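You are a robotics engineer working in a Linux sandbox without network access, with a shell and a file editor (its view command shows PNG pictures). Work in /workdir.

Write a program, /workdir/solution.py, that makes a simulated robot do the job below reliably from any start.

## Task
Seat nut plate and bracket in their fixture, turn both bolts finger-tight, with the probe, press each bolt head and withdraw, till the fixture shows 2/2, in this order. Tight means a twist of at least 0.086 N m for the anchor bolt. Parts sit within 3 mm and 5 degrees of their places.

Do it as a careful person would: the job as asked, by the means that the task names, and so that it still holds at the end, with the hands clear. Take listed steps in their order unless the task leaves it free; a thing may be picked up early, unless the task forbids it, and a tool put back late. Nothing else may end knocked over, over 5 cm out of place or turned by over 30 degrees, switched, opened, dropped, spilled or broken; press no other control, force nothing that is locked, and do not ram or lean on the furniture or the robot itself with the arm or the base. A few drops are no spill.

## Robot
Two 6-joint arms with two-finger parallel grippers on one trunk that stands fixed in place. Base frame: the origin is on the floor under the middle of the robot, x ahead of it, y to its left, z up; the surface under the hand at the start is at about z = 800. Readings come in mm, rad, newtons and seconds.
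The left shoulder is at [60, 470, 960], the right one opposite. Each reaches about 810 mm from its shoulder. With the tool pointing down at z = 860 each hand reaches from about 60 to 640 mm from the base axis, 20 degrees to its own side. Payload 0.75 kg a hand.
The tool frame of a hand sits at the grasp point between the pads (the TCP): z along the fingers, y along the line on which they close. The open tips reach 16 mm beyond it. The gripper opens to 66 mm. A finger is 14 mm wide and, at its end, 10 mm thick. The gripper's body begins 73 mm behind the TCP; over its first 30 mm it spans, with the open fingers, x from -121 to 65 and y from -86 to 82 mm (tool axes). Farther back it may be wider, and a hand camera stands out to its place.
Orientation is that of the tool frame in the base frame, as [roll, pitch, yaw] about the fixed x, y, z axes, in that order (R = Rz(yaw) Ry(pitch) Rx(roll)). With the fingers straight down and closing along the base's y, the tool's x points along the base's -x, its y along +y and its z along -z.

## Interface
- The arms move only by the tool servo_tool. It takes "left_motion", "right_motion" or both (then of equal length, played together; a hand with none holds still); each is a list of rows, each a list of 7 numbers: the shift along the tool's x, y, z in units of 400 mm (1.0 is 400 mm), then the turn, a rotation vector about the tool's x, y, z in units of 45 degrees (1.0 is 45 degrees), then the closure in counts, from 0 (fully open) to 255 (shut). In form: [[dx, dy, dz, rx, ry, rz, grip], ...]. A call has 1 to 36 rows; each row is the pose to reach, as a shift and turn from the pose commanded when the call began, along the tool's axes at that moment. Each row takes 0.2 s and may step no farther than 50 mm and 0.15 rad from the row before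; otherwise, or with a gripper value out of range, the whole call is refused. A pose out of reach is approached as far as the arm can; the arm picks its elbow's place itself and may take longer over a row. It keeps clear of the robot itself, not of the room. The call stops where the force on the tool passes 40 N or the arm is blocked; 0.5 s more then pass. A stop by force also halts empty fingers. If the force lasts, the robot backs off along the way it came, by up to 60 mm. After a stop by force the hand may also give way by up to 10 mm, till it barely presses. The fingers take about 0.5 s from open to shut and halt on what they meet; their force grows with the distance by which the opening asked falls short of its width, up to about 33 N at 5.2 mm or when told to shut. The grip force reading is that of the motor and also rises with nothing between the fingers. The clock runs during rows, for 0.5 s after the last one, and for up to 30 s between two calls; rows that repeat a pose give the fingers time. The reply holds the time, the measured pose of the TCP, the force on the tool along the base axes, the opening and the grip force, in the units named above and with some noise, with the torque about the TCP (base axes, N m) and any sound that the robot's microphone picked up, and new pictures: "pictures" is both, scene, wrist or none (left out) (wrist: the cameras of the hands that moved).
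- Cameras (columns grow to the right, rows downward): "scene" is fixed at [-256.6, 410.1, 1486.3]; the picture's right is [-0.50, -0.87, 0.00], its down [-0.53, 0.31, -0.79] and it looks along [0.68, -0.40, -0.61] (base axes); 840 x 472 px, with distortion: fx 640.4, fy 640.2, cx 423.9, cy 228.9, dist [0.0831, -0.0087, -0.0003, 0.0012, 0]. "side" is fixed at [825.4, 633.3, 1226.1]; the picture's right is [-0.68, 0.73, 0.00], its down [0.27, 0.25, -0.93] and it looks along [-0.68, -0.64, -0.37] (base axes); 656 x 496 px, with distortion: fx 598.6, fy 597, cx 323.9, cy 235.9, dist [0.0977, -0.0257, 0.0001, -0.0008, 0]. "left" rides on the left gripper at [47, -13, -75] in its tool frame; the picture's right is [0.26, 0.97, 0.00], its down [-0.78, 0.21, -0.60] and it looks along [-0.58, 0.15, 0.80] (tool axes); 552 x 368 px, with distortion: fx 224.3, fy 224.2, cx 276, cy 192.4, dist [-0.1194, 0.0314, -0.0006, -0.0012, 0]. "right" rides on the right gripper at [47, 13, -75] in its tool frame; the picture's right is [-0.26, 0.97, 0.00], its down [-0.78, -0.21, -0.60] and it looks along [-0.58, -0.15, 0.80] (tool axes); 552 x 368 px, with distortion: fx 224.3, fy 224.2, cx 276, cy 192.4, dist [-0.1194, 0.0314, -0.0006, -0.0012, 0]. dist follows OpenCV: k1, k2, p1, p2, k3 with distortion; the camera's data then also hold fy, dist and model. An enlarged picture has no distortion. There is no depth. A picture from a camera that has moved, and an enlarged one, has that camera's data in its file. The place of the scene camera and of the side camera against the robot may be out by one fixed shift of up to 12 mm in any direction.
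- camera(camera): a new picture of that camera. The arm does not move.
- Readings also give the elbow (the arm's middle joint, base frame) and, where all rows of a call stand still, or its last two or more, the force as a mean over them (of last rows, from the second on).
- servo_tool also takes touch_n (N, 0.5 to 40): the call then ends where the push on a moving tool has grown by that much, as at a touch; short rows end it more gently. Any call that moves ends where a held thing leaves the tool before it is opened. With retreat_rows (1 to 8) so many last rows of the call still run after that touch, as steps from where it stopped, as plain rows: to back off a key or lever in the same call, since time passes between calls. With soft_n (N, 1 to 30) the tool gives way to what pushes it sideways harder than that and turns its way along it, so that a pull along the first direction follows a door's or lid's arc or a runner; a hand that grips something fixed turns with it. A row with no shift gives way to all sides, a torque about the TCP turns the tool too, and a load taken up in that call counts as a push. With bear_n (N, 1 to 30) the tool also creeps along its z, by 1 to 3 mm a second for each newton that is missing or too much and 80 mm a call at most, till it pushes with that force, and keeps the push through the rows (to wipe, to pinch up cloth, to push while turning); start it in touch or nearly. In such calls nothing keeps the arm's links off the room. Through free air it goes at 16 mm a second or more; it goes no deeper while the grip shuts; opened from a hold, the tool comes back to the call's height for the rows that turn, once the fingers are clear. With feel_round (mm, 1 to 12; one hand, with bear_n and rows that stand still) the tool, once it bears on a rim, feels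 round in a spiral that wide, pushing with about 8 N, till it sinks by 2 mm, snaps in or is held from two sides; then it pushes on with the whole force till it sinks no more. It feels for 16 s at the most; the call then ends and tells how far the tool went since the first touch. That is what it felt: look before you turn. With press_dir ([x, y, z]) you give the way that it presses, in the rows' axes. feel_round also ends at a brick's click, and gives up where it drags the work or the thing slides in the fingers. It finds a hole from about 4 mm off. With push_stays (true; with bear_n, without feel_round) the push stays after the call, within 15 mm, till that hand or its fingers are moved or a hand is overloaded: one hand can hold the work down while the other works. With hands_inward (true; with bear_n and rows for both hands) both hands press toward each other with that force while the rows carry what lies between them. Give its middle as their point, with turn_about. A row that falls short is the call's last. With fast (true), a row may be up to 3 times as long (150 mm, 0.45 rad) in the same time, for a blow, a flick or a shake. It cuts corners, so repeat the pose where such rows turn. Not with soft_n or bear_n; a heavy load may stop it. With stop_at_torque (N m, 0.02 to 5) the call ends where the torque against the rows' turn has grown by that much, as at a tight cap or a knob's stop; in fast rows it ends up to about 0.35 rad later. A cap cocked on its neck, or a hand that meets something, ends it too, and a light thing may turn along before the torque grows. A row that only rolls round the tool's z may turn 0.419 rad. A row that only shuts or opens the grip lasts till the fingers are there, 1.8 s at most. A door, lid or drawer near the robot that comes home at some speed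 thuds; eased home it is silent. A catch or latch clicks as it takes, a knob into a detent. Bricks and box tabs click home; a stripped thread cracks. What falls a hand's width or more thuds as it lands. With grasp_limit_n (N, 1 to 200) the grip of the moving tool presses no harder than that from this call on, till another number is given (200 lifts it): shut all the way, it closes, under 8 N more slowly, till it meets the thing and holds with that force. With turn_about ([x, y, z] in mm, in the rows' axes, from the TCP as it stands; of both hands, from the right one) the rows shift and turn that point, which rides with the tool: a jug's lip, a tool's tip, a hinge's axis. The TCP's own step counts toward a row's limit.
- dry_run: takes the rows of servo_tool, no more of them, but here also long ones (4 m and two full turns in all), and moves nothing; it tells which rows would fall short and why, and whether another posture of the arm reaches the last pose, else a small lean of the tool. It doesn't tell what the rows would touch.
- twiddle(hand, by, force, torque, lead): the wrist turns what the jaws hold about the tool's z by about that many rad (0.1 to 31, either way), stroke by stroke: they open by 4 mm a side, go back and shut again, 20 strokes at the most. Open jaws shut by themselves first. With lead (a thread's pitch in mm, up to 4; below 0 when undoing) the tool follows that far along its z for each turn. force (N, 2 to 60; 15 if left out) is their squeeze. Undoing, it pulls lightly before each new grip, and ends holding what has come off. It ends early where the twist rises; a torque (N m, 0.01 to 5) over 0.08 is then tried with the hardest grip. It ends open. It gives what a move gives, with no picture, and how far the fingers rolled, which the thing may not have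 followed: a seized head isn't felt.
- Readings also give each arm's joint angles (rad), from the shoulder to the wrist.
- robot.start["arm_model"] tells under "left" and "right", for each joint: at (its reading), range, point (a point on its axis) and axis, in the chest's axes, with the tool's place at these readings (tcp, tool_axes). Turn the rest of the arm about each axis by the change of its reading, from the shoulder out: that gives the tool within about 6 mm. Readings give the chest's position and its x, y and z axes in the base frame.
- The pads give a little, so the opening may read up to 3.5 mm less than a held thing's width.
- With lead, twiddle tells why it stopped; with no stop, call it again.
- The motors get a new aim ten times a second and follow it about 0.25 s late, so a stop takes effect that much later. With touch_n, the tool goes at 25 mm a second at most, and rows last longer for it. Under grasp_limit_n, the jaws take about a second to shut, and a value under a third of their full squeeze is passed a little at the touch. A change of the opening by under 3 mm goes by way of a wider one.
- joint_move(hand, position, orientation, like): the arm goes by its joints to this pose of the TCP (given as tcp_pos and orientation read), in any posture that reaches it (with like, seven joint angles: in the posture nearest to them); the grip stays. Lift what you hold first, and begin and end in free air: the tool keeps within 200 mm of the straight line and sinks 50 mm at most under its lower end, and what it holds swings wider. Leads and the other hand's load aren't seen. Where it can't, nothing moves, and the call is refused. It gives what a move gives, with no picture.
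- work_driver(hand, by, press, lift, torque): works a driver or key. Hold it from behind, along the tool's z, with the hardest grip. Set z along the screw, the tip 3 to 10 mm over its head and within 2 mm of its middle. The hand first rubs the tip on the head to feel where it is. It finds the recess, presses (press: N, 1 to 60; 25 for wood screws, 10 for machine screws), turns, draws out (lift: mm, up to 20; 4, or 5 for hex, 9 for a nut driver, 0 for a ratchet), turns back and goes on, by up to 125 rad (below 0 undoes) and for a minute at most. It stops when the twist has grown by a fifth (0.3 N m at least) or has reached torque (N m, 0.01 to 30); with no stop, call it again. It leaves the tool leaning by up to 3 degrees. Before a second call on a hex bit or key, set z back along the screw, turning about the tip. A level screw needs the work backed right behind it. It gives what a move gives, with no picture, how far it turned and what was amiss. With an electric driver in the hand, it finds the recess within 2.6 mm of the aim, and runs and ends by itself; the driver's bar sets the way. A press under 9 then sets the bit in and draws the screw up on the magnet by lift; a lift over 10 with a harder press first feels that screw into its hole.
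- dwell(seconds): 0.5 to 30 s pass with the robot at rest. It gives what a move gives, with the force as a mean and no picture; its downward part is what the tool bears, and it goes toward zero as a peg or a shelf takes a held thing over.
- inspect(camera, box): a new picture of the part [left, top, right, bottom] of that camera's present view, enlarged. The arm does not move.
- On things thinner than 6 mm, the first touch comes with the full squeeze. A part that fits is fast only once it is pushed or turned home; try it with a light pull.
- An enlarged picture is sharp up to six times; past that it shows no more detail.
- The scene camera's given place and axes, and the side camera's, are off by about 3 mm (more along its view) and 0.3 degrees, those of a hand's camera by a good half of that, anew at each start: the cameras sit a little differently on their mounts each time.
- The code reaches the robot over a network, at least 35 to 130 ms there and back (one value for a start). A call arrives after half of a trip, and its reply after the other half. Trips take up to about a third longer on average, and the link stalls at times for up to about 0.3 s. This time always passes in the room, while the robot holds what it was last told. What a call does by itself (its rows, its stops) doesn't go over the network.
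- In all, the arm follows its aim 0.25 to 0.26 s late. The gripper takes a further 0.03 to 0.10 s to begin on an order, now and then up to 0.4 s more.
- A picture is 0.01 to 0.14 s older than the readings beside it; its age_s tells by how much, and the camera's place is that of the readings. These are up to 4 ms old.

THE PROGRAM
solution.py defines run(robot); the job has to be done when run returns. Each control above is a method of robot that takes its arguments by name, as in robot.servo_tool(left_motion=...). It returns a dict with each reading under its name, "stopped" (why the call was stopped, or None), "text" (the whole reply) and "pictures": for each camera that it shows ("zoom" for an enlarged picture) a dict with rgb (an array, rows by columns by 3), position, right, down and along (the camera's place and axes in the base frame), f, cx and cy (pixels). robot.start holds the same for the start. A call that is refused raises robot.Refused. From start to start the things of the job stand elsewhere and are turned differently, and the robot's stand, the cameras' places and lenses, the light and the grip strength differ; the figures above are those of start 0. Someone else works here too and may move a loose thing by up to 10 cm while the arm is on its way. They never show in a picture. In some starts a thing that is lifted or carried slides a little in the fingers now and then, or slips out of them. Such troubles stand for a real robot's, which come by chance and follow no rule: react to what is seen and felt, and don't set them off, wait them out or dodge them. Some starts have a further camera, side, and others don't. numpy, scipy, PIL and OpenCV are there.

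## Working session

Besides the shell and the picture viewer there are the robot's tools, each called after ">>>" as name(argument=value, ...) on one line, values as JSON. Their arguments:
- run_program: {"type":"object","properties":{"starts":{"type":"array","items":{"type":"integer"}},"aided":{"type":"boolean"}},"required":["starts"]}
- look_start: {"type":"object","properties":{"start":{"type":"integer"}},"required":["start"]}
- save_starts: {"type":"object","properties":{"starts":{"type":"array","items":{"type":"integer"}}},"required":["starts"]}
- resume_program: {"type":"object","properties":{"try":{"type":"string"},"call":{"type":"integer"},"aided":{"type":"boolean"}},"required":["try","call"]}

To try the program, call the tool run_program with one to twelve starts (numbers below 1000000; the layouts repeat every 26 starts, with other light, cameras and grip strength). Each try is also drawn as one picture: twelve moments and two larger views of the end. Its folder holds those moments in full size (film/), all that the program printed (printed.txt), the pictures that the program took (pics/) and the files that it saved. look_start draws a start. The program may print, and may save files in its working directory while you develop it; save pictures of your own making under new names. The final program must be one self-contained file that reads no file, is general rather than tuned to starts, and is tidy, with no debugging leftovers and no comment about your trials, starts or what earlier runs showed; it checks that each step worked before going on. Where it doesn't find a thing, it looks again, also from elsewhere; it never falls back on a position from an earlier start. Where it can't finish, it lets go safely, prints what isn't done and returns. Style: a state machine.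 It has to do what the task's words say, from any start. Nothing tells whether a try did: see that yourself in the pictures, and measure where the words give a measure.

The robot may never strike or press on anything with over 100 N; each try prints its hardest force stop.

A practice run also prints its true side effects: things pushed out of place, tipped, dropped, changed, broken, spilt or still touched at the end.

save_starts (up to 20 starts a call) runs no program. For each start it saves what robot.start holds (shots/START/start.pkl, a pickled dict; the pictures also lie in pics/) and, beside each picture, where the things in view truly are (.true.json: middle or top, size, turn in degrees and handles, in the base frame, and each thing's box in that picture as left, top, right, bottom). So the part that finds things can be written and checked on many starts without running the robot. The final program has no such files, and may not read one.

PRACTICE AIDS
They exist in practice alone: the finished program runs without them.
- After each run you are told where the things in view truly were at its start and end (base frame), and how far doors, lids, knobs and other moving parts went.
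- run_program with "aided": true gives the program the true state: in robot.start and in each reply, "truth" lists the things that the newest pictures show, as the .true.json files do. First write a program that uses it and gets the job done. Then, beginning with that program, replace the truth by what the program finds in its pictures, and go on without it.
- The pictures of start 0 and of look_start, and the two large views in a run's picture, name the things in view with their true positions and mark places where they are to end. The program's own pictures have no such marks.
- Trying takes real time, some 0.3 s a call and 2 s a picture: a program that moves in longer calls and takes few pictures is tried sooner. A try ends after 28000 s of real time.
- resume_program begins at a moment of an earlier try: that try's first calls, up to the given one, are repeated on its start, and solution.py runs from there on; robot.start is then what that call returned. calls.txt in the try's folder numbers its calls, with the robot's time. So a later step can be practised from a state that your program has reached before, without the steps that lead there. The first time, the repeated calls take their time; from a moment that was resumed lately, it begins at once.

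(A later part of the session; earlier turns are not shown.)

```bash
cd /workdir; cat src/g_*.py src/h_*.py src/i_*.py
```

```text
# ---------------------------------------------------------------- moving a soft arm precisely

class Setback(Exception):
    """A step did not work out; the state that it belongs to may be tried again."""


class Stopped(Setback):
    """The robot ended a motion by itself."""


class Arm:
    """An arm that is told true poses. It allows for its joints' offsets and for the slack that their friction leaves.

    `aim` is what the motors were last told. `edges` tells, for each joint, by how much its aim must lead it before
    it moves down or up.
    """
    OPEN = 66.0
    SCATTER = np.array([1.2, 2.0, 2.0, 2.0, 2.2, 2.2]) / 1000
    SUBSETS = np.array(list(itertools.product((False, True), repeat=6)))[1:]

    def __init__(self, robot, side, belief):
        self.robot, self.side, self.belief = robot, side, belief
        self.linkage = Linkage(robot.start, side)
        self.offsets, self.closure, self.held = np.zeros(6), 0.0, None
        self.q = self.fused(self.read_joints(robot.start), self.read_pose(robot.start))
        self.gap, self.force = robot.start[side + '_finger_gap'], np.zeros(3)
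        self.aim = self.edges = self.heading = None
        self.forget_aim()
        belief.reset(self, np.diag((np.array([1.0, 1.0, 1.0, 2.5, 2.5, 3.0]) * DEG) ** 2))

    def forget_aim(self):
        self.aim, self.edges, self.heading = self.q, np.outer((-1, 1), self.slack(self.q)), np.zeros(6)

    def slack(self, q):
        """Half the play of each joint; that of the shoulder grows with the arm's reach."""
        reach = length(self.linkage.frames(q)[4][:2, 3] - self.linkage.shoulder[:2])
        return np.array([1.8, 2 + 0.04 * reach, 6.5, 2.6, 3.2, 2.4]) / 1000

    def read_pose(self, reply):
        axes = Rotation.from_euler('xyz', reply[self.side + '_orientation']).as_matrix()
        return frame(reply[self.side + '_tcp_pos'], *axes.T)

    def read_joints(self, reply):
        return np.delete(reply[self.side + '_joint angles'], 2) * self.linkage.senses

    def fused(self, rough, pose, roughness=0.0008):
        """The joint angles that agree best with rough ones and with a reading of the tool's pose."""
        weights = np.repeat([1 / 0.08, 1 / 0.0008], 3)
        effect, miss = self.linkage.jacobian(rough) * weights[:, None], twist_between(self.linkage.tool(rough), pose) * weights
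        return rough + np.linalg.solve(effect.T @ effect + np.eye(6) / roughness ** 2, effect.T @ miss)

    def note(self, reply):
        q = self.fused(self.read_joints(reply), self.read_pose(reply))
        travel = np.minimum(np.abs(q - self.q), 0.5)
        self.belief.loosen(self, np.diag((travel + 0.2 * travel.max()) * (np.array([1, 1.5, 2, 4, 4, 3]) / 1000) ** 2))
        self.q, self.gap, self.force = q, reply[self.side + '_finger_gap'], np.array(reply[self.side + '_force'])
        return reply

    def correct(self, change):
        self.offsets = self.offsets + change

    @property
    def joints(self):
        return self.q + self.offsets

    @property
    def pose(self):
        return self.linkage.tool(self.joints)

    @property
    def jacobian(self):
        return self.linkage.jacobian(self.joints)

    def send(self, aims, **options):
        """Tells the motors these joint angles in turn, with more rows between those that lie too far apart."""
        steps = []
        for last, aim in zip([self.aim, *aims], aims):
            twist = twist_between(self.linkage.tool(last), self.linkage.tool(aim))
            most = 0.4 if (aim[:5] == last[:5]).all() else 0.135
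            steps += list(np.linspace(last, aim, int(max(length(twist[:3]) / 46, length(twist[3:]) / most)) + 2)[1:])
        for first in range(0, len(steps), 36):
            back, piece = inverse(self.linkage.tool(self.aim)), steps[first:first + 36]
            rows = [np.r_[twist_between(np.eye(4), back @ self.linkage.tool(aim)) / np.repeat([400, np.pi / 4], 3),
                          self.closure].tolist() for aim in piece]
            reply = self.note(self.robot.servo_tool(**{self.side + '_motion': rows}, **options))
            self.aim = piece[-1]
            if reply['stopped']:
                self.forget_aim()
                raise Stopped(f'the {self.side} arm {reply["stopped"]}')

    def play(self, path, touching=False):
        """Runs through true joint angles, a row each, aiming past them by the slack.

        What a joint then still lacks is put down to its friction and load, unless the hand may be touching something.
        """
        for first in range(0, len(path), 24):
            piece = np.array(path[first:first + 24]) - self.offsets
            lead, slack, run, aims = self.aim - self.q, self.slack(self.q), np.zeros(6), []
            for q, step in zip(piece, np.diff(piece, axis=0, prepend=[self.q])):
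                edges = self.edges + np.outer((-1, 1), self.slack(q) - slack)
                lead = lead + np.minimum(np.abs(step) / 0.0008, 1) * (np.where(step > 0, edges[1], edges[0]) - lead)
                run = np.where(run * step < 0, 0, run) + step
                aims.append(q + lead)
            self.send(aims + aims[-1:])
            self.edges, moved = edges, np.abs(run) > 0.0008
            self.heading = np.where(moved, np.sign(run), self.heading)
            if not touching:
                self.learn_edges((piece[-1] - self.q) * moved, run)

    def learn_edges(self, lack, run):
        """Shifts the edge that each joint ran toward; after a long run the other edge follows it."""
        ahead, joints = (run > 0).astype(int), np.arange(6)
        edge = self.edges[ahead, joints] + np.clip(lack, -0.02, 0.02) * np.interp(np.abs(lack), (0.003, 0.012), (0.35, 0.8))
        usual, share = 2 * self.slack(self.q), np.minimum(np.abs(run) / 0.04, 1)
        sign = 2 * ahead - 1
        width = np.clip(sign * (edge - self.edges[1 - ahead, joints]), 0.6 * usual, 1.4 * usual)
        self.edges[ahead, joints], self.edges[1 - ahead, joints] = edge, edge - sign * (width + share * (usual - width))

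    def paced(self, corners, pace):
        """Joint angles along straight runs between corners, at up to `pace` mm a row, easing in and out."""
        dense = np.vstack([np.linspace(a, b, 12, endpoint=False) for a, b in zip(corners, corners[1:])] + [corners[-1]])
        poses = [self.linkage.tool(q) for q in dense]
        twists = np.array([twist_between(a, b) for a, b in zip(poses, poses[1:])])
        cost = np.maximum(np.linalg.norm(twists[:, :3], axis=1), 330 * np.linalg.norm(twists[:, 3:], axis=1))
        way = np.r_[0, np.cumsum(cost + 1e-6)]
        steps = np.ones(int(way[-1] / pace) + 2)
        steps[[0, -1]] = 0.5
        marks = np.cumsum(steps) / steps.sum() * way[-1]
        return np.column_stack([np.interp(marks, way, column) for column in dense.T])

    def follow(self, corners, pace, touching=False):
        self.play(self.paced([self.joints, *corners], pace), touching)
        if not touching and length(self.miss(self.linkage.tool(corners[-1]), (0, 0, 0))[:3]) > 20:
            raise Setback(f'the {self.side} arm is held up')

    def glide(self, target, pace=12.0, touching=False):
        """Goes the straight way to a pose."""
        start = self.pose
        twist = twist_between(start, target)
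        shares = np.linspace(0, 1, int(length(twist[:3]) / 15) + 2)[1:]
        corners = self.linkage.solve(np.array([nudged(start, share * twist) for share in shares]))
        corners[:, 5] = np.unwrap(np.r_[self.joints[5], corners[:, 5]])[1:]
        self.follow(corners, pace, touching)

    def miss(self, target, point):
        """The twist from the hand to its target, about a point of the hand."""
        pose = self.pose
        return np.r_[carry(target, point) - carry(pose, point), twist_between(pose, target)[3:]]

    def settle(self, target, point=(0, 0, 10), across=0.6, upward=1.0, degrees=1.0, tries=6):
        """Closes in on a pose, each time moving just those joints whose scatter is worth it."""
        weights, edges = 1 / np.r_[across, across, upward, np.broadcast_to(degrees, 3) * DEG], self.edges.copy()
        for _ in range(tries):
            miss = self.miss(target, point) * weights
            if np.abs(miss).max() < 1:
                return
            if (self.jacobian @ (self.edges - edges).mean(axis=0))[2] < -5 and miss[2] * upward < -2:
                self.edges = edges
                raise Setback(f'the {self.side} hand rests on something')
            effect = lever(self.pose[:3, :3] @ point) @ self.jacobian * weights[:, None]
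            slack, best = self.slack(self.q), (np.inf, None)
            for subset in self.SUBSETS:
                part, step = effect[:, subset], np.zeros(6)
                step[subset] = np.linalg.solve(part.T @ part + 300 * np.eye(subset.sum()), part.T @ miss)
                scatter = np.hypot(self.SCATTER, 0.25 * slack * (step * self.heading < 0)) * subset
                cost = ((miss - effect @ step) ** 2).sum() + 0.5 * ((effect * scatter) ** 2).sum()
                best = min(best, (cost, step), key=lambda pair: pair[0])
            self.play([self.joints + best[1] * min(1, 0.03 / max(np.abs(best[1]).max(), 1e-9))])

    def circle(self, point, radius):
        """Swings a point of the hand round its aim, with a little roll; from the wrist, so that the push stays the same."""
        ease = np.array([0.25, 0.02, 0.05, 1, 1, 0])
        effect = (lever(self.pose[:3, :3] @ point) @ self.jacobian)[:3] * ease
        angles = np.linspace(0, 3 * np.pi, 26)
        radii = radius * np.clip(np.minimum(angles, angles[::-1]) / 1.8, 0, 1)
        ways = np.column_stack([radii * np.cos(angles), radii * np.sin(angles), 0 * angles])
        steps = np.linalg.solve(effect @ effect.T + np.diag([0, 0, 30]), ways.T).T @ effect * ease
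        steps[:, 5] = radii / 200 * np.sin(2.5 * angles)
        self.send(list(self.aim + steps[1:]) + [self.aim])

    def roll(self, angle, step=0.39, **options):
        """Turns the last joint alone to this true angle."""
        aim = np.r_[self.aim[:5], angle - self.offsets[5]]
        self.send(list(np.linspace(self.aim, aim, int(abs(aim[5] - self.aim[5]) / step) + 2)[1:]) + [aim] * 2, **options)

    def set_gap(self, gap):
        self.closure = float(np.clip(255 * (1 - gap / self.OPEN), 0, 255))
        self.send([self.aim] * 2)


# ---------------------------------------------------------------- cameras, and following things with them

class Camera(Body):
    """A camera, fixed or on a hand. Its pictures are taken enlarged around points of interest."""

    def __init__(self, robot, name, belief, arm=None):
        super().__init__(name)
        self.robot, self.belief, self.rider = robot, belief, arm
        picture = robot.start['pictures'][name]
        self.size = np.array(picture['rgb'].shape[1::-1])
        self.matrix = np.array([[picture['f'], 0, picture['cx']], [0, picture.get('fy', picture['f']), picture['cy']], [0, 0, 1]])
        self.distortion = np.array(picture.get('dist', np.zeros(5)), float)
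        self.local = View.given_camera(picture)
        if arm is not None:
            self.local = inverse(arm.read_pose(robot.start)) @ self.local
        self.given_mount, self.calibrated = self.local, False
        belief.reset(self, spread(9, 0.4) if arm is None else spread(1.8, 0.25))

    def frame_for(self, points, border):
        """The box of the camera's own picture that holds these points, or None if they are out of its sight."""
        local = carry(inverse(self.pose), points)
        flat = np.clip(local[:, :2] / np.maximum(local[:, 2:], 1e-3), -1.6, 1.6)
        pixels = cv2.projectPoints(np.c_[flat, np.ones(len(flat))], np.zeros(3), np.zeros(3), self.matrix, self.distortion)[0][:, 0]
        pad = border * self.matrix[0, 0] / max(local[:, 2].mean(), 50)
        low, high = np.maximum(pixels.min(axis=0) - pad, 0), np.minimum(pixels.max(axis=0) + pad, self.size)
        if (high - low < 4).any():
            return None
        half = max((high - low) / self.size, key=abs).clip(1 / 6, 1) * self.size / 2
        middle = np.clip((low + high) / 2, half, self.size - half)
        return [int(round(value)) for value in (*(middle - half), *(middle + half))]

    def shoot(self, points=None, border=10):
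        box_ = [0, 0, *self.size.tolist()] if points is None else self.frame_for(np.atleast_2d(points), border)
        if box_ is None:
            return None
        picture = self.robot.inspect(camera=self.name, box=box_)['pictures']['zoom']
        if self.rider is not None:
            self.rider.q = self.rider.fused(self.rider.q, View.given_camera(picture) @ inverse(self.given_mount), 0.002)
        view = View(picture, self.pose)
        view.source = self
        return view

    def calibrate(self):
        """Finds where the camera sits on its hand from where it sees the fingers, unless that is known already."""
        if self.calibrated:
            return
        tool, fingers = self.rider.pose, finger_shape(self.rider.gap)
        view = self.shoot(carry(tool, fingers.corners[fingers.corners[:, 2] > 0]), 14)
        view.camera = self.local
        links = [(self, -lever(-self.local[:3, 3]))]
        doubt = self.belief.doubt(links) + spread(0.3, 0.1)
        rough = view.search(fingers, [np.eye(4)], 6)
        fit = view.refine(fingers, rough[0].pose, np.eye(4), doubt, 3) if rough else Fit(None)
        self.calibrated = fit.support > 0.6
        say('   CALIB', self.name, fit.support)
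        if self.calibrated:
            self.belief.learn(links, doubt, twist_between(np.eye(4), fit.pose), fit.information)


# ---------------------------------------------------------------- the bench: its things, and the room between them

FRONT, BACK, RIGHT_END, LEFT_END = -117.5, 152.0, -450.0, 520.0     # the free strip of the bench, about the fixture
FURNITURE = Shape([box((FRONT, 600), (-570, 1200), (-40, 0)), box((BACK + 2, 600), (-290, 290), (0, 12)),
                   box((172, 600), (-570, 1200), (0, 64)), box((220, 280), (-280, -205), (0, 130)),
                   box((220, 280), (205, 280), (0, 130)), box((200, 600), (560, 1200), (0, 420))], 200)
ROBOT_BEAM = Shape([box((-200, 195), (-640, 640), (600, 845))], 200)
UNSEEN = {shape: Shape([box((215, 1000), (-1000, 1000), (600, TABLE + shape.high[2] + 10))], 400)
          for shape in (PLATE, BRACKET, BOLT, PROBE)}               # the room that a thing of unknown place may take up


def lattice(x, y, z, step):
    """Points on the faces of a box."""
    points = np.array(list(itertools.product(*(np.linspace(a, b, int(abs(b - a) / step) + 2) for a, b in (x, y, z)))))
    return points[((points == points.min(axis=0)) | (points == points.max(axis=0))).any(axis=1)]


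def hand_cloud():
    """Rows of point, wanted clearance, and the side to which the point moves as the fingers open."""
    rows = []
    for z, half, thick in ((16.2, 7.5, 9.7), (12, 7.5, 9.7), (8, 7.5, 9.7), (3, 7.5, 9.7), (-3, 7.5, 9.7), (-8, 7.5, 9.7),
                           (-13, 8.5, 23.5), (-20, 18.5, 23.5), (-28, 18.5, 23.5), (-35, 18.5, 23.5), (-42, 27, 25.5),
                           (-56, 27, 25.5), (-70, 27, 25.5)):
        outline = np.unique(lattice((-half, half), (0 if z > -10 else 3, thick), (z, z), 4 if z > -15 else 8), axis=0)
        rows += [(x, side * y, z, np.interp(z, (-60, -30, 0), (4, 1.6, 1.6)), side) for x, y, _ in outline for side in (1, -1)]
    for x, y, z in (((-40, 30), (-86, 86), (-110, -73)), ((25, 66), (-32, 32), (-110, -72)),
                    ((-122, -35), (-40, 40), (-165, -88)), ((-45, 35), (-45, 45), (-200, -110))):
        rows += [(*point, 7, 0) for point in lattice(x, y, z, 19)]
    return np.array(rows)


HAND = hand_cloud()


class Bench:
    """Knows where the things are, keeps that up from pictures, and tells how much room a motion has."""

    def __init__(self, belief):
        self.belief = belief
        self.fixture, self.holder, self.block = Body('fixture', FIXTURE), Body('holder', HOLDER), Body('block', BLOCK)
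        self.plate, self.bracket, self.probe = Body('nut plate', PLATE), Body('bracket', BRACKET), Body('probe', PROBE)
        self.bolts = [Body('first bolt', BOLT), Body('second bolt', BOLT)]
        self.loose = [self.probe, self.bracket, self.plate, *self.bolts]
        self.things = [self.fixture, self.holder, self.block, *self.loose]

    def set_down(self, thing, pose, mm, degrees):
        if thing.rider is not None:
            thing.rider.held = None
        thing.local, thing.rider, thing.examined = pose, None, False
        self.belief.reset(thing, spread(mm, degrees))

    def settle_at(self, thing, pose):
        """Takes a well seen pose; if it is near one of rest on the bench, that is what it is."""
        shape = thing.shape
        tilt = min(STANCES.get(shape, (0,)), key=lambda tilt: abs(tilt - tilt_of(pose)))
        rest = unspun(shape, resting(shape, *carry(pose, shape.middle)[:2], heading_of(pose), tilt), pose)
        if np.linalg.norm(carry(rest, shape.corners) - carry(pose, shape.corners), axis=1).max() < 3 + shape.radius / 40:
            self.set_down(thing, rest, (1.5, 1.5, 0.4), (0.3, 0.3, 2) if tilt % np.pi == 0 else 2)
        else:
            self.set_down(thing, pose, 1.0, 60 / shape.radius)
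        thing.examined = True

    def holds(self, point):
        x, y, z = carry(inverse(self.fixture.pose), point)
        return FRONT - 15 < x < BACK + 22 and RIGHT_END < y < LEFT_END and -10 < z < 160

    def lose(self, thing):
        self.set_down(thing, thing.pose, 1, 1)
        thing.last_seen, thing.local = thing.middle, None

    def take_up(self, thing, arm, local):
        thing.local, thing.rider, arm.held = local, arm, thing
        self.belief.reset(thing, spread((1.5, 0.8, 1.5), (3, 4, 3)))

    def blockers(self, view, seen=None):
        """What may stand between a camera and a thing."""
        found = [(thing.shape, thing.pose, 0.6) for thing in self.things if thing.found and thing is not seen]
        arm = view.source.rider
        return found + ([] if arm is None else [(finger_shape(arm.gap, whole=True), arm.pose, 0.8)])

    def track(self, thing, view, least=0.45):
        """Fits a thing near where it is expected; a good fit goes into the belief."""
        if view is None:
            return False
        view.camera, view.blockers = view.source.pose, self.blockers(view, thing)
        expected = thing.pose
        origin = expected[:3, 3]
        links = thing.links(origin) + [(part, -link) for part, link in view.source.links(origin)]
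        distance = length(thing.middle - view.eye)
        doubt = self.belief.doubt(links) + spread(np.array([1, 1, 5]) * (0.06 + distance / 1500), 0.2, view.camera)
        fit = view.locate(thing.shape, expected, doubt)
        if fit.support < least or fit.seen < 0.1:
            return False
        self.belief.learn(links, doubt, twist_between(expected, fit.pose), fit.information)
        view.camera = view.source.pose
        return True

    def obstacles(self, without=()):
        fixed = [(ROBOT_BEAM, np.eye(4))] + ([(FURNITURE, self.fixture.pose)] if self.fixture.found else [])
        fixed += [(UNSEEN[thing.shape], np.eye(4)) for thing in self.loose if thing.rider is None and not thing.examined]
        return fixed + [(thing.shape, thing.pose) for thing in self.things
                        if thing.found and thing.rider is None and thing not in without]

    @staticmethod
    def clearance(points, wanted, obstacles, enough=12.0):
        """By how much the points clear the obstacles beyond what each of them wants, counted up to `enough`."""
        least = enough
        for shape, pose in obstacles:
            local = carry(inverse(pose), points)
            near = np.maximum(shape.low - local, local - shape.high).max(axis=1) < wanted + least
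            for solid in shape.solids if near.any() else ():
                close = np.flatnonzero(near)
                close = close[np.maximum(solid.low - local[close], local[close] - solid.high).max(axis=1) < wanted[close] + least]
                if len(close):
                    least = min(least, (solid.distance(local[close]) - wanted[close]).min())
        return least

    @staticmethod
    def arm_cloud(arm, q, gap, held=None):
        """Points of an arm, its hand and what that holds, with the clearance that each wants."""
        frames = arm.linkage.frames(q)
        elbow, wrist = frames[2][:3, 3], frames[4][:3, 3]
        links = np.vstack([np.linspace((arm.linkage.shoulder + elbow) / 2, elbow, 6), np.linspace(elbow, wrist, 12)])
        points = [carry(frames[-1], HAND[:, :3] + np.outer(HAND[:, 4], Y * gap / 2)), links]
        wanted = [HAND[:, 3], np.full(len(links), 45.0)]
        if held is not None:
            points.append(carry(frames[-1] @ held.local, held.shape.cloud))
            wanted.append(np.full(len(held.shape.cloud), 1.0))
        return np.vstack(points), np.concatenate(wanted)
```

```bash
cd /workdir; cat src/j_*.py
```

```text
# ---------------------------------------------------------------- choosing grasps and ways

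DOWN = np.diag([-1.0, 1.0, -1.0, 1.0])
TIPS, HEAD_GRIP, TURNING_GAP = 16.2, 20.5, 23.0      # the fingers' ends on the tool; their height and gap at a bolt
LEANS = np.arange(-8, 9) * 8 * DEG

# where the pads go, how far behind the fingers' ends, the width there, a cost, the room for each finger on letting go
SPOTS = {PLATE: [((0, y, z), depth, 23.8, abs(y) / 6 + cost, 3.5)
                 for y in (0, -12, 12, -30, 30) for z, depth, cost in ((8.5, 5, 0), (9.5, 3, 1))],
         BRACKET: [((29.5, y, z), 4, 3, abs(y) / 6 + (z - 26) / 1.5, 3) for y in (0, -12, 12) for z in (26, 28, 30, 32)],
         BOLT: [((0, 0, 23.2), 3.5, 16, 0, 3.5), ((0, 0, 23.5), 2, 16, 0.7, 3.5),
                ((0, 0, 17), 4.5, 22, 3, 3), ((0, 0, 17), 3, 22, 4, 3)],
         PROBE: [((0, 0, 140), 6, 32, 0, 5), ((0, 0, 165), 6, 34, 1.5, 5), ((0, 0, 110), 6, 32, 1.5, 5)]}


class Grasp:
    """The tool's pose in a thing's frame, the thing's width there, and the room that each finger gets on letting go."""

    def __init__(self, hold, width, cost, release):
        self.hold, self.width, self.cost, self.release = hold, width, cost, release


class Leg:
    """One pick and place: the thing, the arm, its grasp and opening, the goal, and whether that is a stop on the bench."""

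    def __init__(self, cost=np.inf, thing=None, arm=None, grasp=None, opening=None, goal=None):
        self.cost, self.thing, self.arm, self.grasp, self.opening, self.goal = cost, thing, arm, grasp, opening, goal
        self.interim = False


def grasps_on(shape, pose):
    """The ways to grip a thing that lies so: the fingers close level, and the tool may lean about that line."""
    axis = pose[:3, 2]
    if shape in (PLATE, BRACKET):
        closings = [pose[:3, 0], -pose[:3, 0]]
    elif abs(axis[2]) > np.cos(25 * DEG):
        closings = [pose[:3, :3] @ (np.cos(a), np.sin(a), 0) for a in np.arange(0, 360, 30) * DEG]
    else:
        closings = [unit(np.cross(Z, axis)), unit(np.cross(axis, Z))]
    found, back = [], inverse(pose)
    for closing, lean in itertools.product(closings, LEANS):
        approach = turn(closing * lean)[:3, :3] @ unit(closing[2] * closing - Z)
        axes = np.cross(closing, approach), closing, approach
        for point, depth, *rest in SPOTS[shape]:
            found.append(Grasp(back @ frame(carry(pose, point), *axes) @ shift(0, 0, depth - TIPS), *rest))
    return found


def turned_copies(shape, pose):
    """The poses in which a thing serves equally well."""
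    count = {PLATE: 2, BRACKET: 1}.get(shape, 24)
    return np.array([pose @ turn(Z * 2 * np.pi * k / count) for k in range(count)])


class Planner:
    """Weighs grasps, places and ways by a cost: about 1 for a slight drawback, infinite for what can't be done."""
    EXTRA_LEG = 5.0
    CORNERS = np.array([(x, y, z) for x, y, z in ((66, 32, -72), (-122, 40, -88), (30, 86, -73), (-40, 86, -73))
                        for y in (y, -y)])

    def __init__(self, bench, arms):
        self.bench, self.arms = bench, arms

    def strain(self, arm, tools, upright=1.0):
        """How ill these poses suit an arm: by their lean, its stretch and its joints' ends. Out of reach is infinite."""
        linkage = arm.linkage
        q = linkage.solve(tools) - arm.offsets
        spare = np.minimum(linkage.spare_reach(tools), linkage.spare_reach(shift(0, 0, 25) @ tools))
        lean = np.arccos(np.clip(-tools[..., 2, 2], -1, 1))
        lowest = (tools[..., 2, :3] @ self.CORNERS.T).min(axis=-1) + tools[..., 2, 3]
        cost = upright * (lean / 0.45) ** 2 + (np.maximum(75 - spare, 0) / 42) ** 2 + (q[..., 5] / 2.4) ** 4 + (q[..., 3] / 1.5) ** 2
        unfit = (spare < 10) | (q[..., 4] < 0.3) | ((q < linkage.low + 0.15) | (q > linkage.high - 0.15)).any(axis=-1)
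        return np.where(unfit | (lowest < TABLE + 7), np.inf, cost)

    def room(self, arm, q, gap, obstacles, held=None, enough=12.0):
        return self.bench.clearance(*self.bench.arm_cloud(arm, q, gap, held), obstacles, enough)

    def tightness(self, arm, tool, gap, obstacles, grace=0.0):
        """A cost for the little room that a hand has at a pose, above it, and on its way back from it."""
        least = np.inf
        for pose in (tool, tool @ shift(0, 0, -18), tool @ shift(0, 0, -45), shift(0, 0, 25) @ tool):
            points, wanted = self.bench.arm_cloud(arm, arm.linkage.solve(pose), gap)
            if self.bench.clearance(points, wanted, obstacles, 0.1) < -grace:
                return np.inf
            high = points[:, 2] > tool[2, 3] - 4
            least = min(least, self.bench.clearance(points[high], wanted[high], obstacles, 8))
        return ((8 - least) / 5) ** 2

    def opening(self, arm, shape, pose, grasp, obstacles):
        """How wide to open for a grasp, and what it costs."""
        tool = pose @ grasp.hold
        points, _ = self.bench.arm_cloud(arm, arm.linkage.solve(tool), grasp.width + 3.5)
        if self.bench.clearance(points, np.full(len(points), 1.0), [(shape, pose)], 0.1) < 0:
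            return np.inf, None
        for room, cost in ((8, 0), (4, 1.5)):
            cost += self.tightness(arm, tool, grasp.width + 2 * room, obstacles)
            if cost < np.inf:
                return cost, grasp.width + 2 * room
        return np.inf, None

    def best_end(self, arm, grasp, goals, obstacles, extra, bound=np.inf, grace=0.0):
        """The goal, of several, at which this grasp costs least, and that cost."""
        tools = goals @ grasp.hold
        costs, best = self.strain(arm, tools) + extra, (bound, None)
        for index in np.argsort(costs)[:24]:
            if costs[index] >= best[0]:
                break
            cost = costs[index] + self.tightness(arm, tools[index], grasp.width + 2 * grasp.release, obstacles, grace)
            if cost < best[0]:
                best = cost, goals[index]
        return best

    def direct(self, thing, pose, goals, extra=0.0, ignore=(), bound=40.0):
        """The cheapest single pick and place from a pose to any of the goals."""
        grasps, obstacles = grasps_on(thing.shape, pose), self.bench.obstacles([thing, *ignore])
        holds, options = np.array([grasp.hold for grasp in grasps]), []
        for arm in self.arms:
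            starts = self.strain(arm, pose @ holds) + [grasp.cost for grasp in grasps]
            starts += 0.1 * np.abs(arm.linkage.solve(pose @ holds) - arm.joints).max(axis=1)
            for index in np.flatnonzero(starts < bound):
                end = (self.strain(arm, goals @ holds[index]) + extra).min()
                options.append((starts[index] + end, starts[index], arm, grasps[index]))
        best = Leg(bound)
        for least, start, arm, grasp in sorted(options, key=lambda option: option[0]):
            if least >= best.cost:
                break
            cost, opening = self.opening(arm, thing.shape, pose, grasp, obstacles)
            if least + cost < best.cost:
                end, goal = self.best_end(arm, grasp, goals, obstacles, extra, best.cost - start - cost)
                if goal is not None:
                    best = Leg(start + cost + end, thing, arm, grasp, opening, goal)
        return best if best.arm else Leg()

    def end_for(self, thing, goals, extra=0.0):
        """The best of the goals for a thing as it now sits in the hand, or None."""
        grasp = Grasp(inverse(thing.local), thing.rider.gap, 0, 3)
        return self.best_end(thing.rider, grasp, goals, self.bench.obstacles(), extra, grace=1.3)[1]

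    def free_places(self, thing, tilt):
        """Poses in which a thing can rest on the bench, clear of the others and of its edge, and how cramped each is."""
        shape, fixture = thing.shape, self.bench.fixture.pose
        obstacles = [pair for pair in self.bench.obstacles([thing]) if pair[0] is not FURNITURE]
        count = 1 if tilt == 0 and shape in STANCES else 12
        stances = [resting(shape, 0, 0, 2 * np.pi * k / count, tilt) for k in range(count)]
        margin, edge = (20, 45) if shape in STANCES else (12, 15)
        places, costs = [], []
        for x, y in itertools.product(range(-70, 111, 36), range(-300, 441, 40)):
            spot = carry(fixture, (x, y, 0))
            above = spot + np.outer((40, 100), Z)
            cramped = ((110 - self.bench.clearance(above, np.array([-50.0, 0.0]), obstacles, 110)) / 35) ** 2 + (max(x, 0) / 110) ** 2
            for stance in stances:
                pose = shift(*spot[:2], 0) @ stance
                cloud = carry(pose, shape.cloud)
                depth = carry(inverse(fixture), cloud)[:, 0]
                if FRONT + edge < depth.min() and depth.max() < BACK - margin:
                    if self.bench.clearance(cloud, np.full(len(cloud), margin), obstacles, 0.1) > 0:
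                        places += [pose @ turn(Z * k * np.pi / 6) for k in range(12 // count)]
                        costs += [cramped] * (12 // count)
        return np.array(places).reshape(-1, 4, 4), np.array(costs)

    def onward_costs(self, shape, places, goals):
        """For each place, a low estimate of the cost of going on from there to the goals, or to a better stance."""
        grasps = grasps_on(shape, places[0])
        holds, best = np.array([grasp.hold for grasp in grasps]), np.full(len(places), np.inf)
        for arm in self.arms:
            if goals is None:
                ends = self.strain(arm, (places @ inverse(places[0]) @ self.righted(places[0]))[:, None] @ holds) + self.EXTRA_LEG
            else:
                ends = self.strain(arm, goals[:, None] @ holds).min(axis=0)
            best = np.minimum(best, (self.strain(arm, places[:, None] @ holds) + ends + [g.cost for g in grasps]).min(axis=1))
        return best

    @staticmethod
    def righted(pose):
        """A bolt that lies head down, tipped over its flange to lie head up."""
        return resting(BOLT, *carry(pose, BOLT.middle)[:2], heading_of(pose), BOLT_HEAD_UP)

    def relay(self, thing, goals, extra, tilt, bound):
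        """The first leg of a way to the goals by a stop on the bench in this stance."""
        (places, cramped), best, final = self.free_places(thing, tilt), Leg(bound), tilt < 90 * DEG
        if not len(places):
            return Leg()
        onward = self.onward_costs(thing.shape, places, goals if final else None) + cramped + self.EXTRA_LEG
        for _ in range(25):
            leg = self.direct(thing, thing.pose, places, onward, bound=best.cost - 1.5)
            if leg.arm is None:
                break
            index = int(np.abs(places - leg.goal).sum(axis=(1, 2)).argmin())
            if final:
                cost = self.direct(thing, leg.goal, goals, extra).cost + self.EXTRA_LEG
            else:
                cost = self.direct(thing, leg.goal, self.righted(leg.goal)[None]).cost + 2 * self.EXTRA_LEG
            leg.cost, leg.interim = leg.cost - onward[index] + cramped[index] + cost, True
            best = min(best, leg, key=lambda leg: leg.cost)
            alike = (np.linalg.norm(places[:, :3, 3] - leg.goal[:3, 3], axis=1) < 45) & (places[:, :3, 2] @ leg.goal[:3, 2] > 0.8)
            onward[alike] += min(cost + cramped[index] - onward[index], 4)
            onward[index] = np.inf
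        return best if best.arm else Leg()

    def out_of_the_way(self, thing, tilt=0.0):
        """Free places for a thing, and what each costs by how near it lies to the work."""
        places, costs = self.free_places(thing, tilt)
        apart = 240 if thing.shape is PROBE else 60 + thing.shape.radius
        for other in [self.bench.fixture, *self.bench.loose]:
            if other is not thing and other.found:
                distances = np.linalg.norm(places[:, :2, 3] - other.middle[:2], axis=1)
                costs = costs + (np.maximum(apart - distances, 0) / 50) ** 2
        return places, costs

    def aside(self, thing):
        """The leg that takes a thing out of the way."""
        tilt = nearest_stance(thing.pose) if thing.shape is BOLT else 0.0
        places, costs = self.out_of_the_way(thing, tilt)
        leg = self.direct(thing, thing.pose, places, costs) if len(places) else Leg()
        leg.interim = True
        return leg

    def next_leg(self, thing, goals, extra):
        """The next pick and place toward the goals: straight there, by way of the bench, or clearing something away."""
        best = self.direct(thing, thing.pose, goals, extra)
        others = [other for other in self.bench.loose if other is not thing and other.found]
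        others.sort(key=lambda other: length(other.middle - thing.middle) - other.shape.radius)
        for other in others if best.cost > self.EXTRA_LEG + 3 else ():
            freed = self.direct(thing, thing.pose, goals, extra, [other], min(best.cost - self.EXTRA_LEG, 14))
            leg = self.aside(other) if freed.arm else Leg()
            if leg.arm:
                return leg
        for tilt in STANCES[BOLT][:3] if thing.shape is BOLT else (0,):
            if best.cost > self.EXTRA_LEG + 3 and tilt_of(thing.pose) - 90 * DEG < tilt <= max(tilt_of(thing.pose), BOLT_HEAD_UP):
                best = min(best, self.relay(thing, goals, extra, tilt, min(best.cost, 60)), key=lambda leg: leg.cost)
        for other in sorted(others, key=lambda other: other.shape is not PROBE):
            spots = [thing.middle] + [goals[0][:3, 3]] * (other.shape is PROBE)
            if best.arm is None and min(length((other.middle - spot)[:2]) for spot in spots) < 100 + other.shape.radius:
                best = self.aside(other)
        if best.arm is None:
            raise Setback(f'there is no way to grip the {thing.name}')
        return best

    def turning(self, bolt, ignore=()):
        """How to turn a standing bolt: the cost, the arm, the tool's pose about its tips, and the free ends of its roll."""
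        obstacles, tips = self.bench.obstacles([bolt, *ignore]), carry(bolt.pose, (0, 0, HEAD_GRIP))
        rolls, best = np.linspace(-2.6, 2.6, 27), (np.inf, None, None, None)
        for arm, lean in itertools.product(self.arms, np.arange(0, 8, 1.5) * DEG):
            attitude = turn(unit(np.cross(Z, arm.linkage.shoulder - tips)) * lean) @ DOWN
            tool = shift(tips) @ attitude @ shift(0, 0, -TIPS)
            spare = arm.linkage.spare_reach(tool)
            cost = (max(50 - spare, 0) / 15) ** 2 + (lean / (3 * DEG)) ** 2
            if spare < 8 or cost >= best[0]:
                continue
            q = arm.linkage.solve(shift(0, 0, TABLE + BOLT_HOME - bolt.pose[2, 3]) @ tool)
            free = [self.room(arm, np.r_[q[:5], roll], TURNING_GAP, obstacles, enough=1) > -2 for roll in rolls]
            runs = [rolls[list(run)] for is_free, run in itertools.groupby(range(len(rolls)), free.__getitem__) if is_free]
            run = max(runs, key=len, default=[0])
            cost += 12 / max(run[-1] - run[0], 1e-3)
            if len(run) > 5 and cost < best[0]:
                best = cost, arm, attitude, (run[0], run[-1])
        return best

    def route(self, arm, target):
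        """Joint angles along a way to a pose: straight, as low as has room, and drawn in toward the shoulder if need be."""
        linkage, obstacles = arm.linkage, self.bench.obstacles()
        margin = 11.0 if arm.held else 24.0
        first, last = arm.joints, linkage.solve(target, spare=3)
        ends = linkage.tool(first), linkage.tool(last)

        def room(q):
            return self.room(arm, q, arm.gap, obstacles, arm.held, margin)

        def raised(index, height, pull):
            pose = linkage.tool(first + shares[index] * (last - first))
            spot = ends[0][:3, 3] + shares[index] * (ends[1][:3, 3] - ends[0][:3, 3])
            inward = unit((linkage.shoulder - spot) * [1, 1, 0]) * pull * min(1, 4 * shares[index], 4 - 4 * shares[index])
            q = linkage.solve(shift(spot + inward + Z * height - pose[:3, 3]) @ pose, spare=8)
            rolled = first[5] + shares[index] * (last[5] - first[5])
            return np.r_[q[:5], np.clip(rolled + wrapped(q[5] - rolled), -2.97, 2.97)]

        at_ends = room(first), room(last)
        if at_ends[1] < -1:
            raise Setback(f'the {arm.side} arm has no room where it is to go')
        way = max(length(ends[1][:3, 3] - ends[0][:3, 3]), 130 * np.abs(last - first)[3:].max())
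        shares = np.linspace(0, 1, int(way / 14) + 2)
        wanted = np.minimum(margin, np.minimum(at_ends[0] + 0.3 * way * shares, at_ends[1] + 0.3 * way * (1 - shares))) - 1
        best = (-np.inf, None)
        for pull in (0, 70, 150):
            heights = np.zeros(len(shares))
            for index in range(1, len(shares) - 1):
                while heights[index] < 260 and room(raised(index, heights[index], pull)) < wanted[index]:
                    heights[index] += 7 + 0.25 * heights[index]
            heights = np.minimum(np.maximum.accumulate(heights), np.maximum.accumulate(heights[::-1])[::-1])
            heights = np.max([np.pad(heights, 2)[k:k + len(heights)] for k in range(5)], axis=0)
            path = [raised(index, height, pull) for index, height in enumerate(heights)]
            lack = min(room(q) - want for q, want in zip(path, wanted))
            best = max(best, (lack, path + [last]), key=lambda pair: pair[0])
            if lack > -2:
                break
        if best[0] < 3 - margin:
            raise Setback(f'the {arm.side} arm has no free way')
        return best[1]
```

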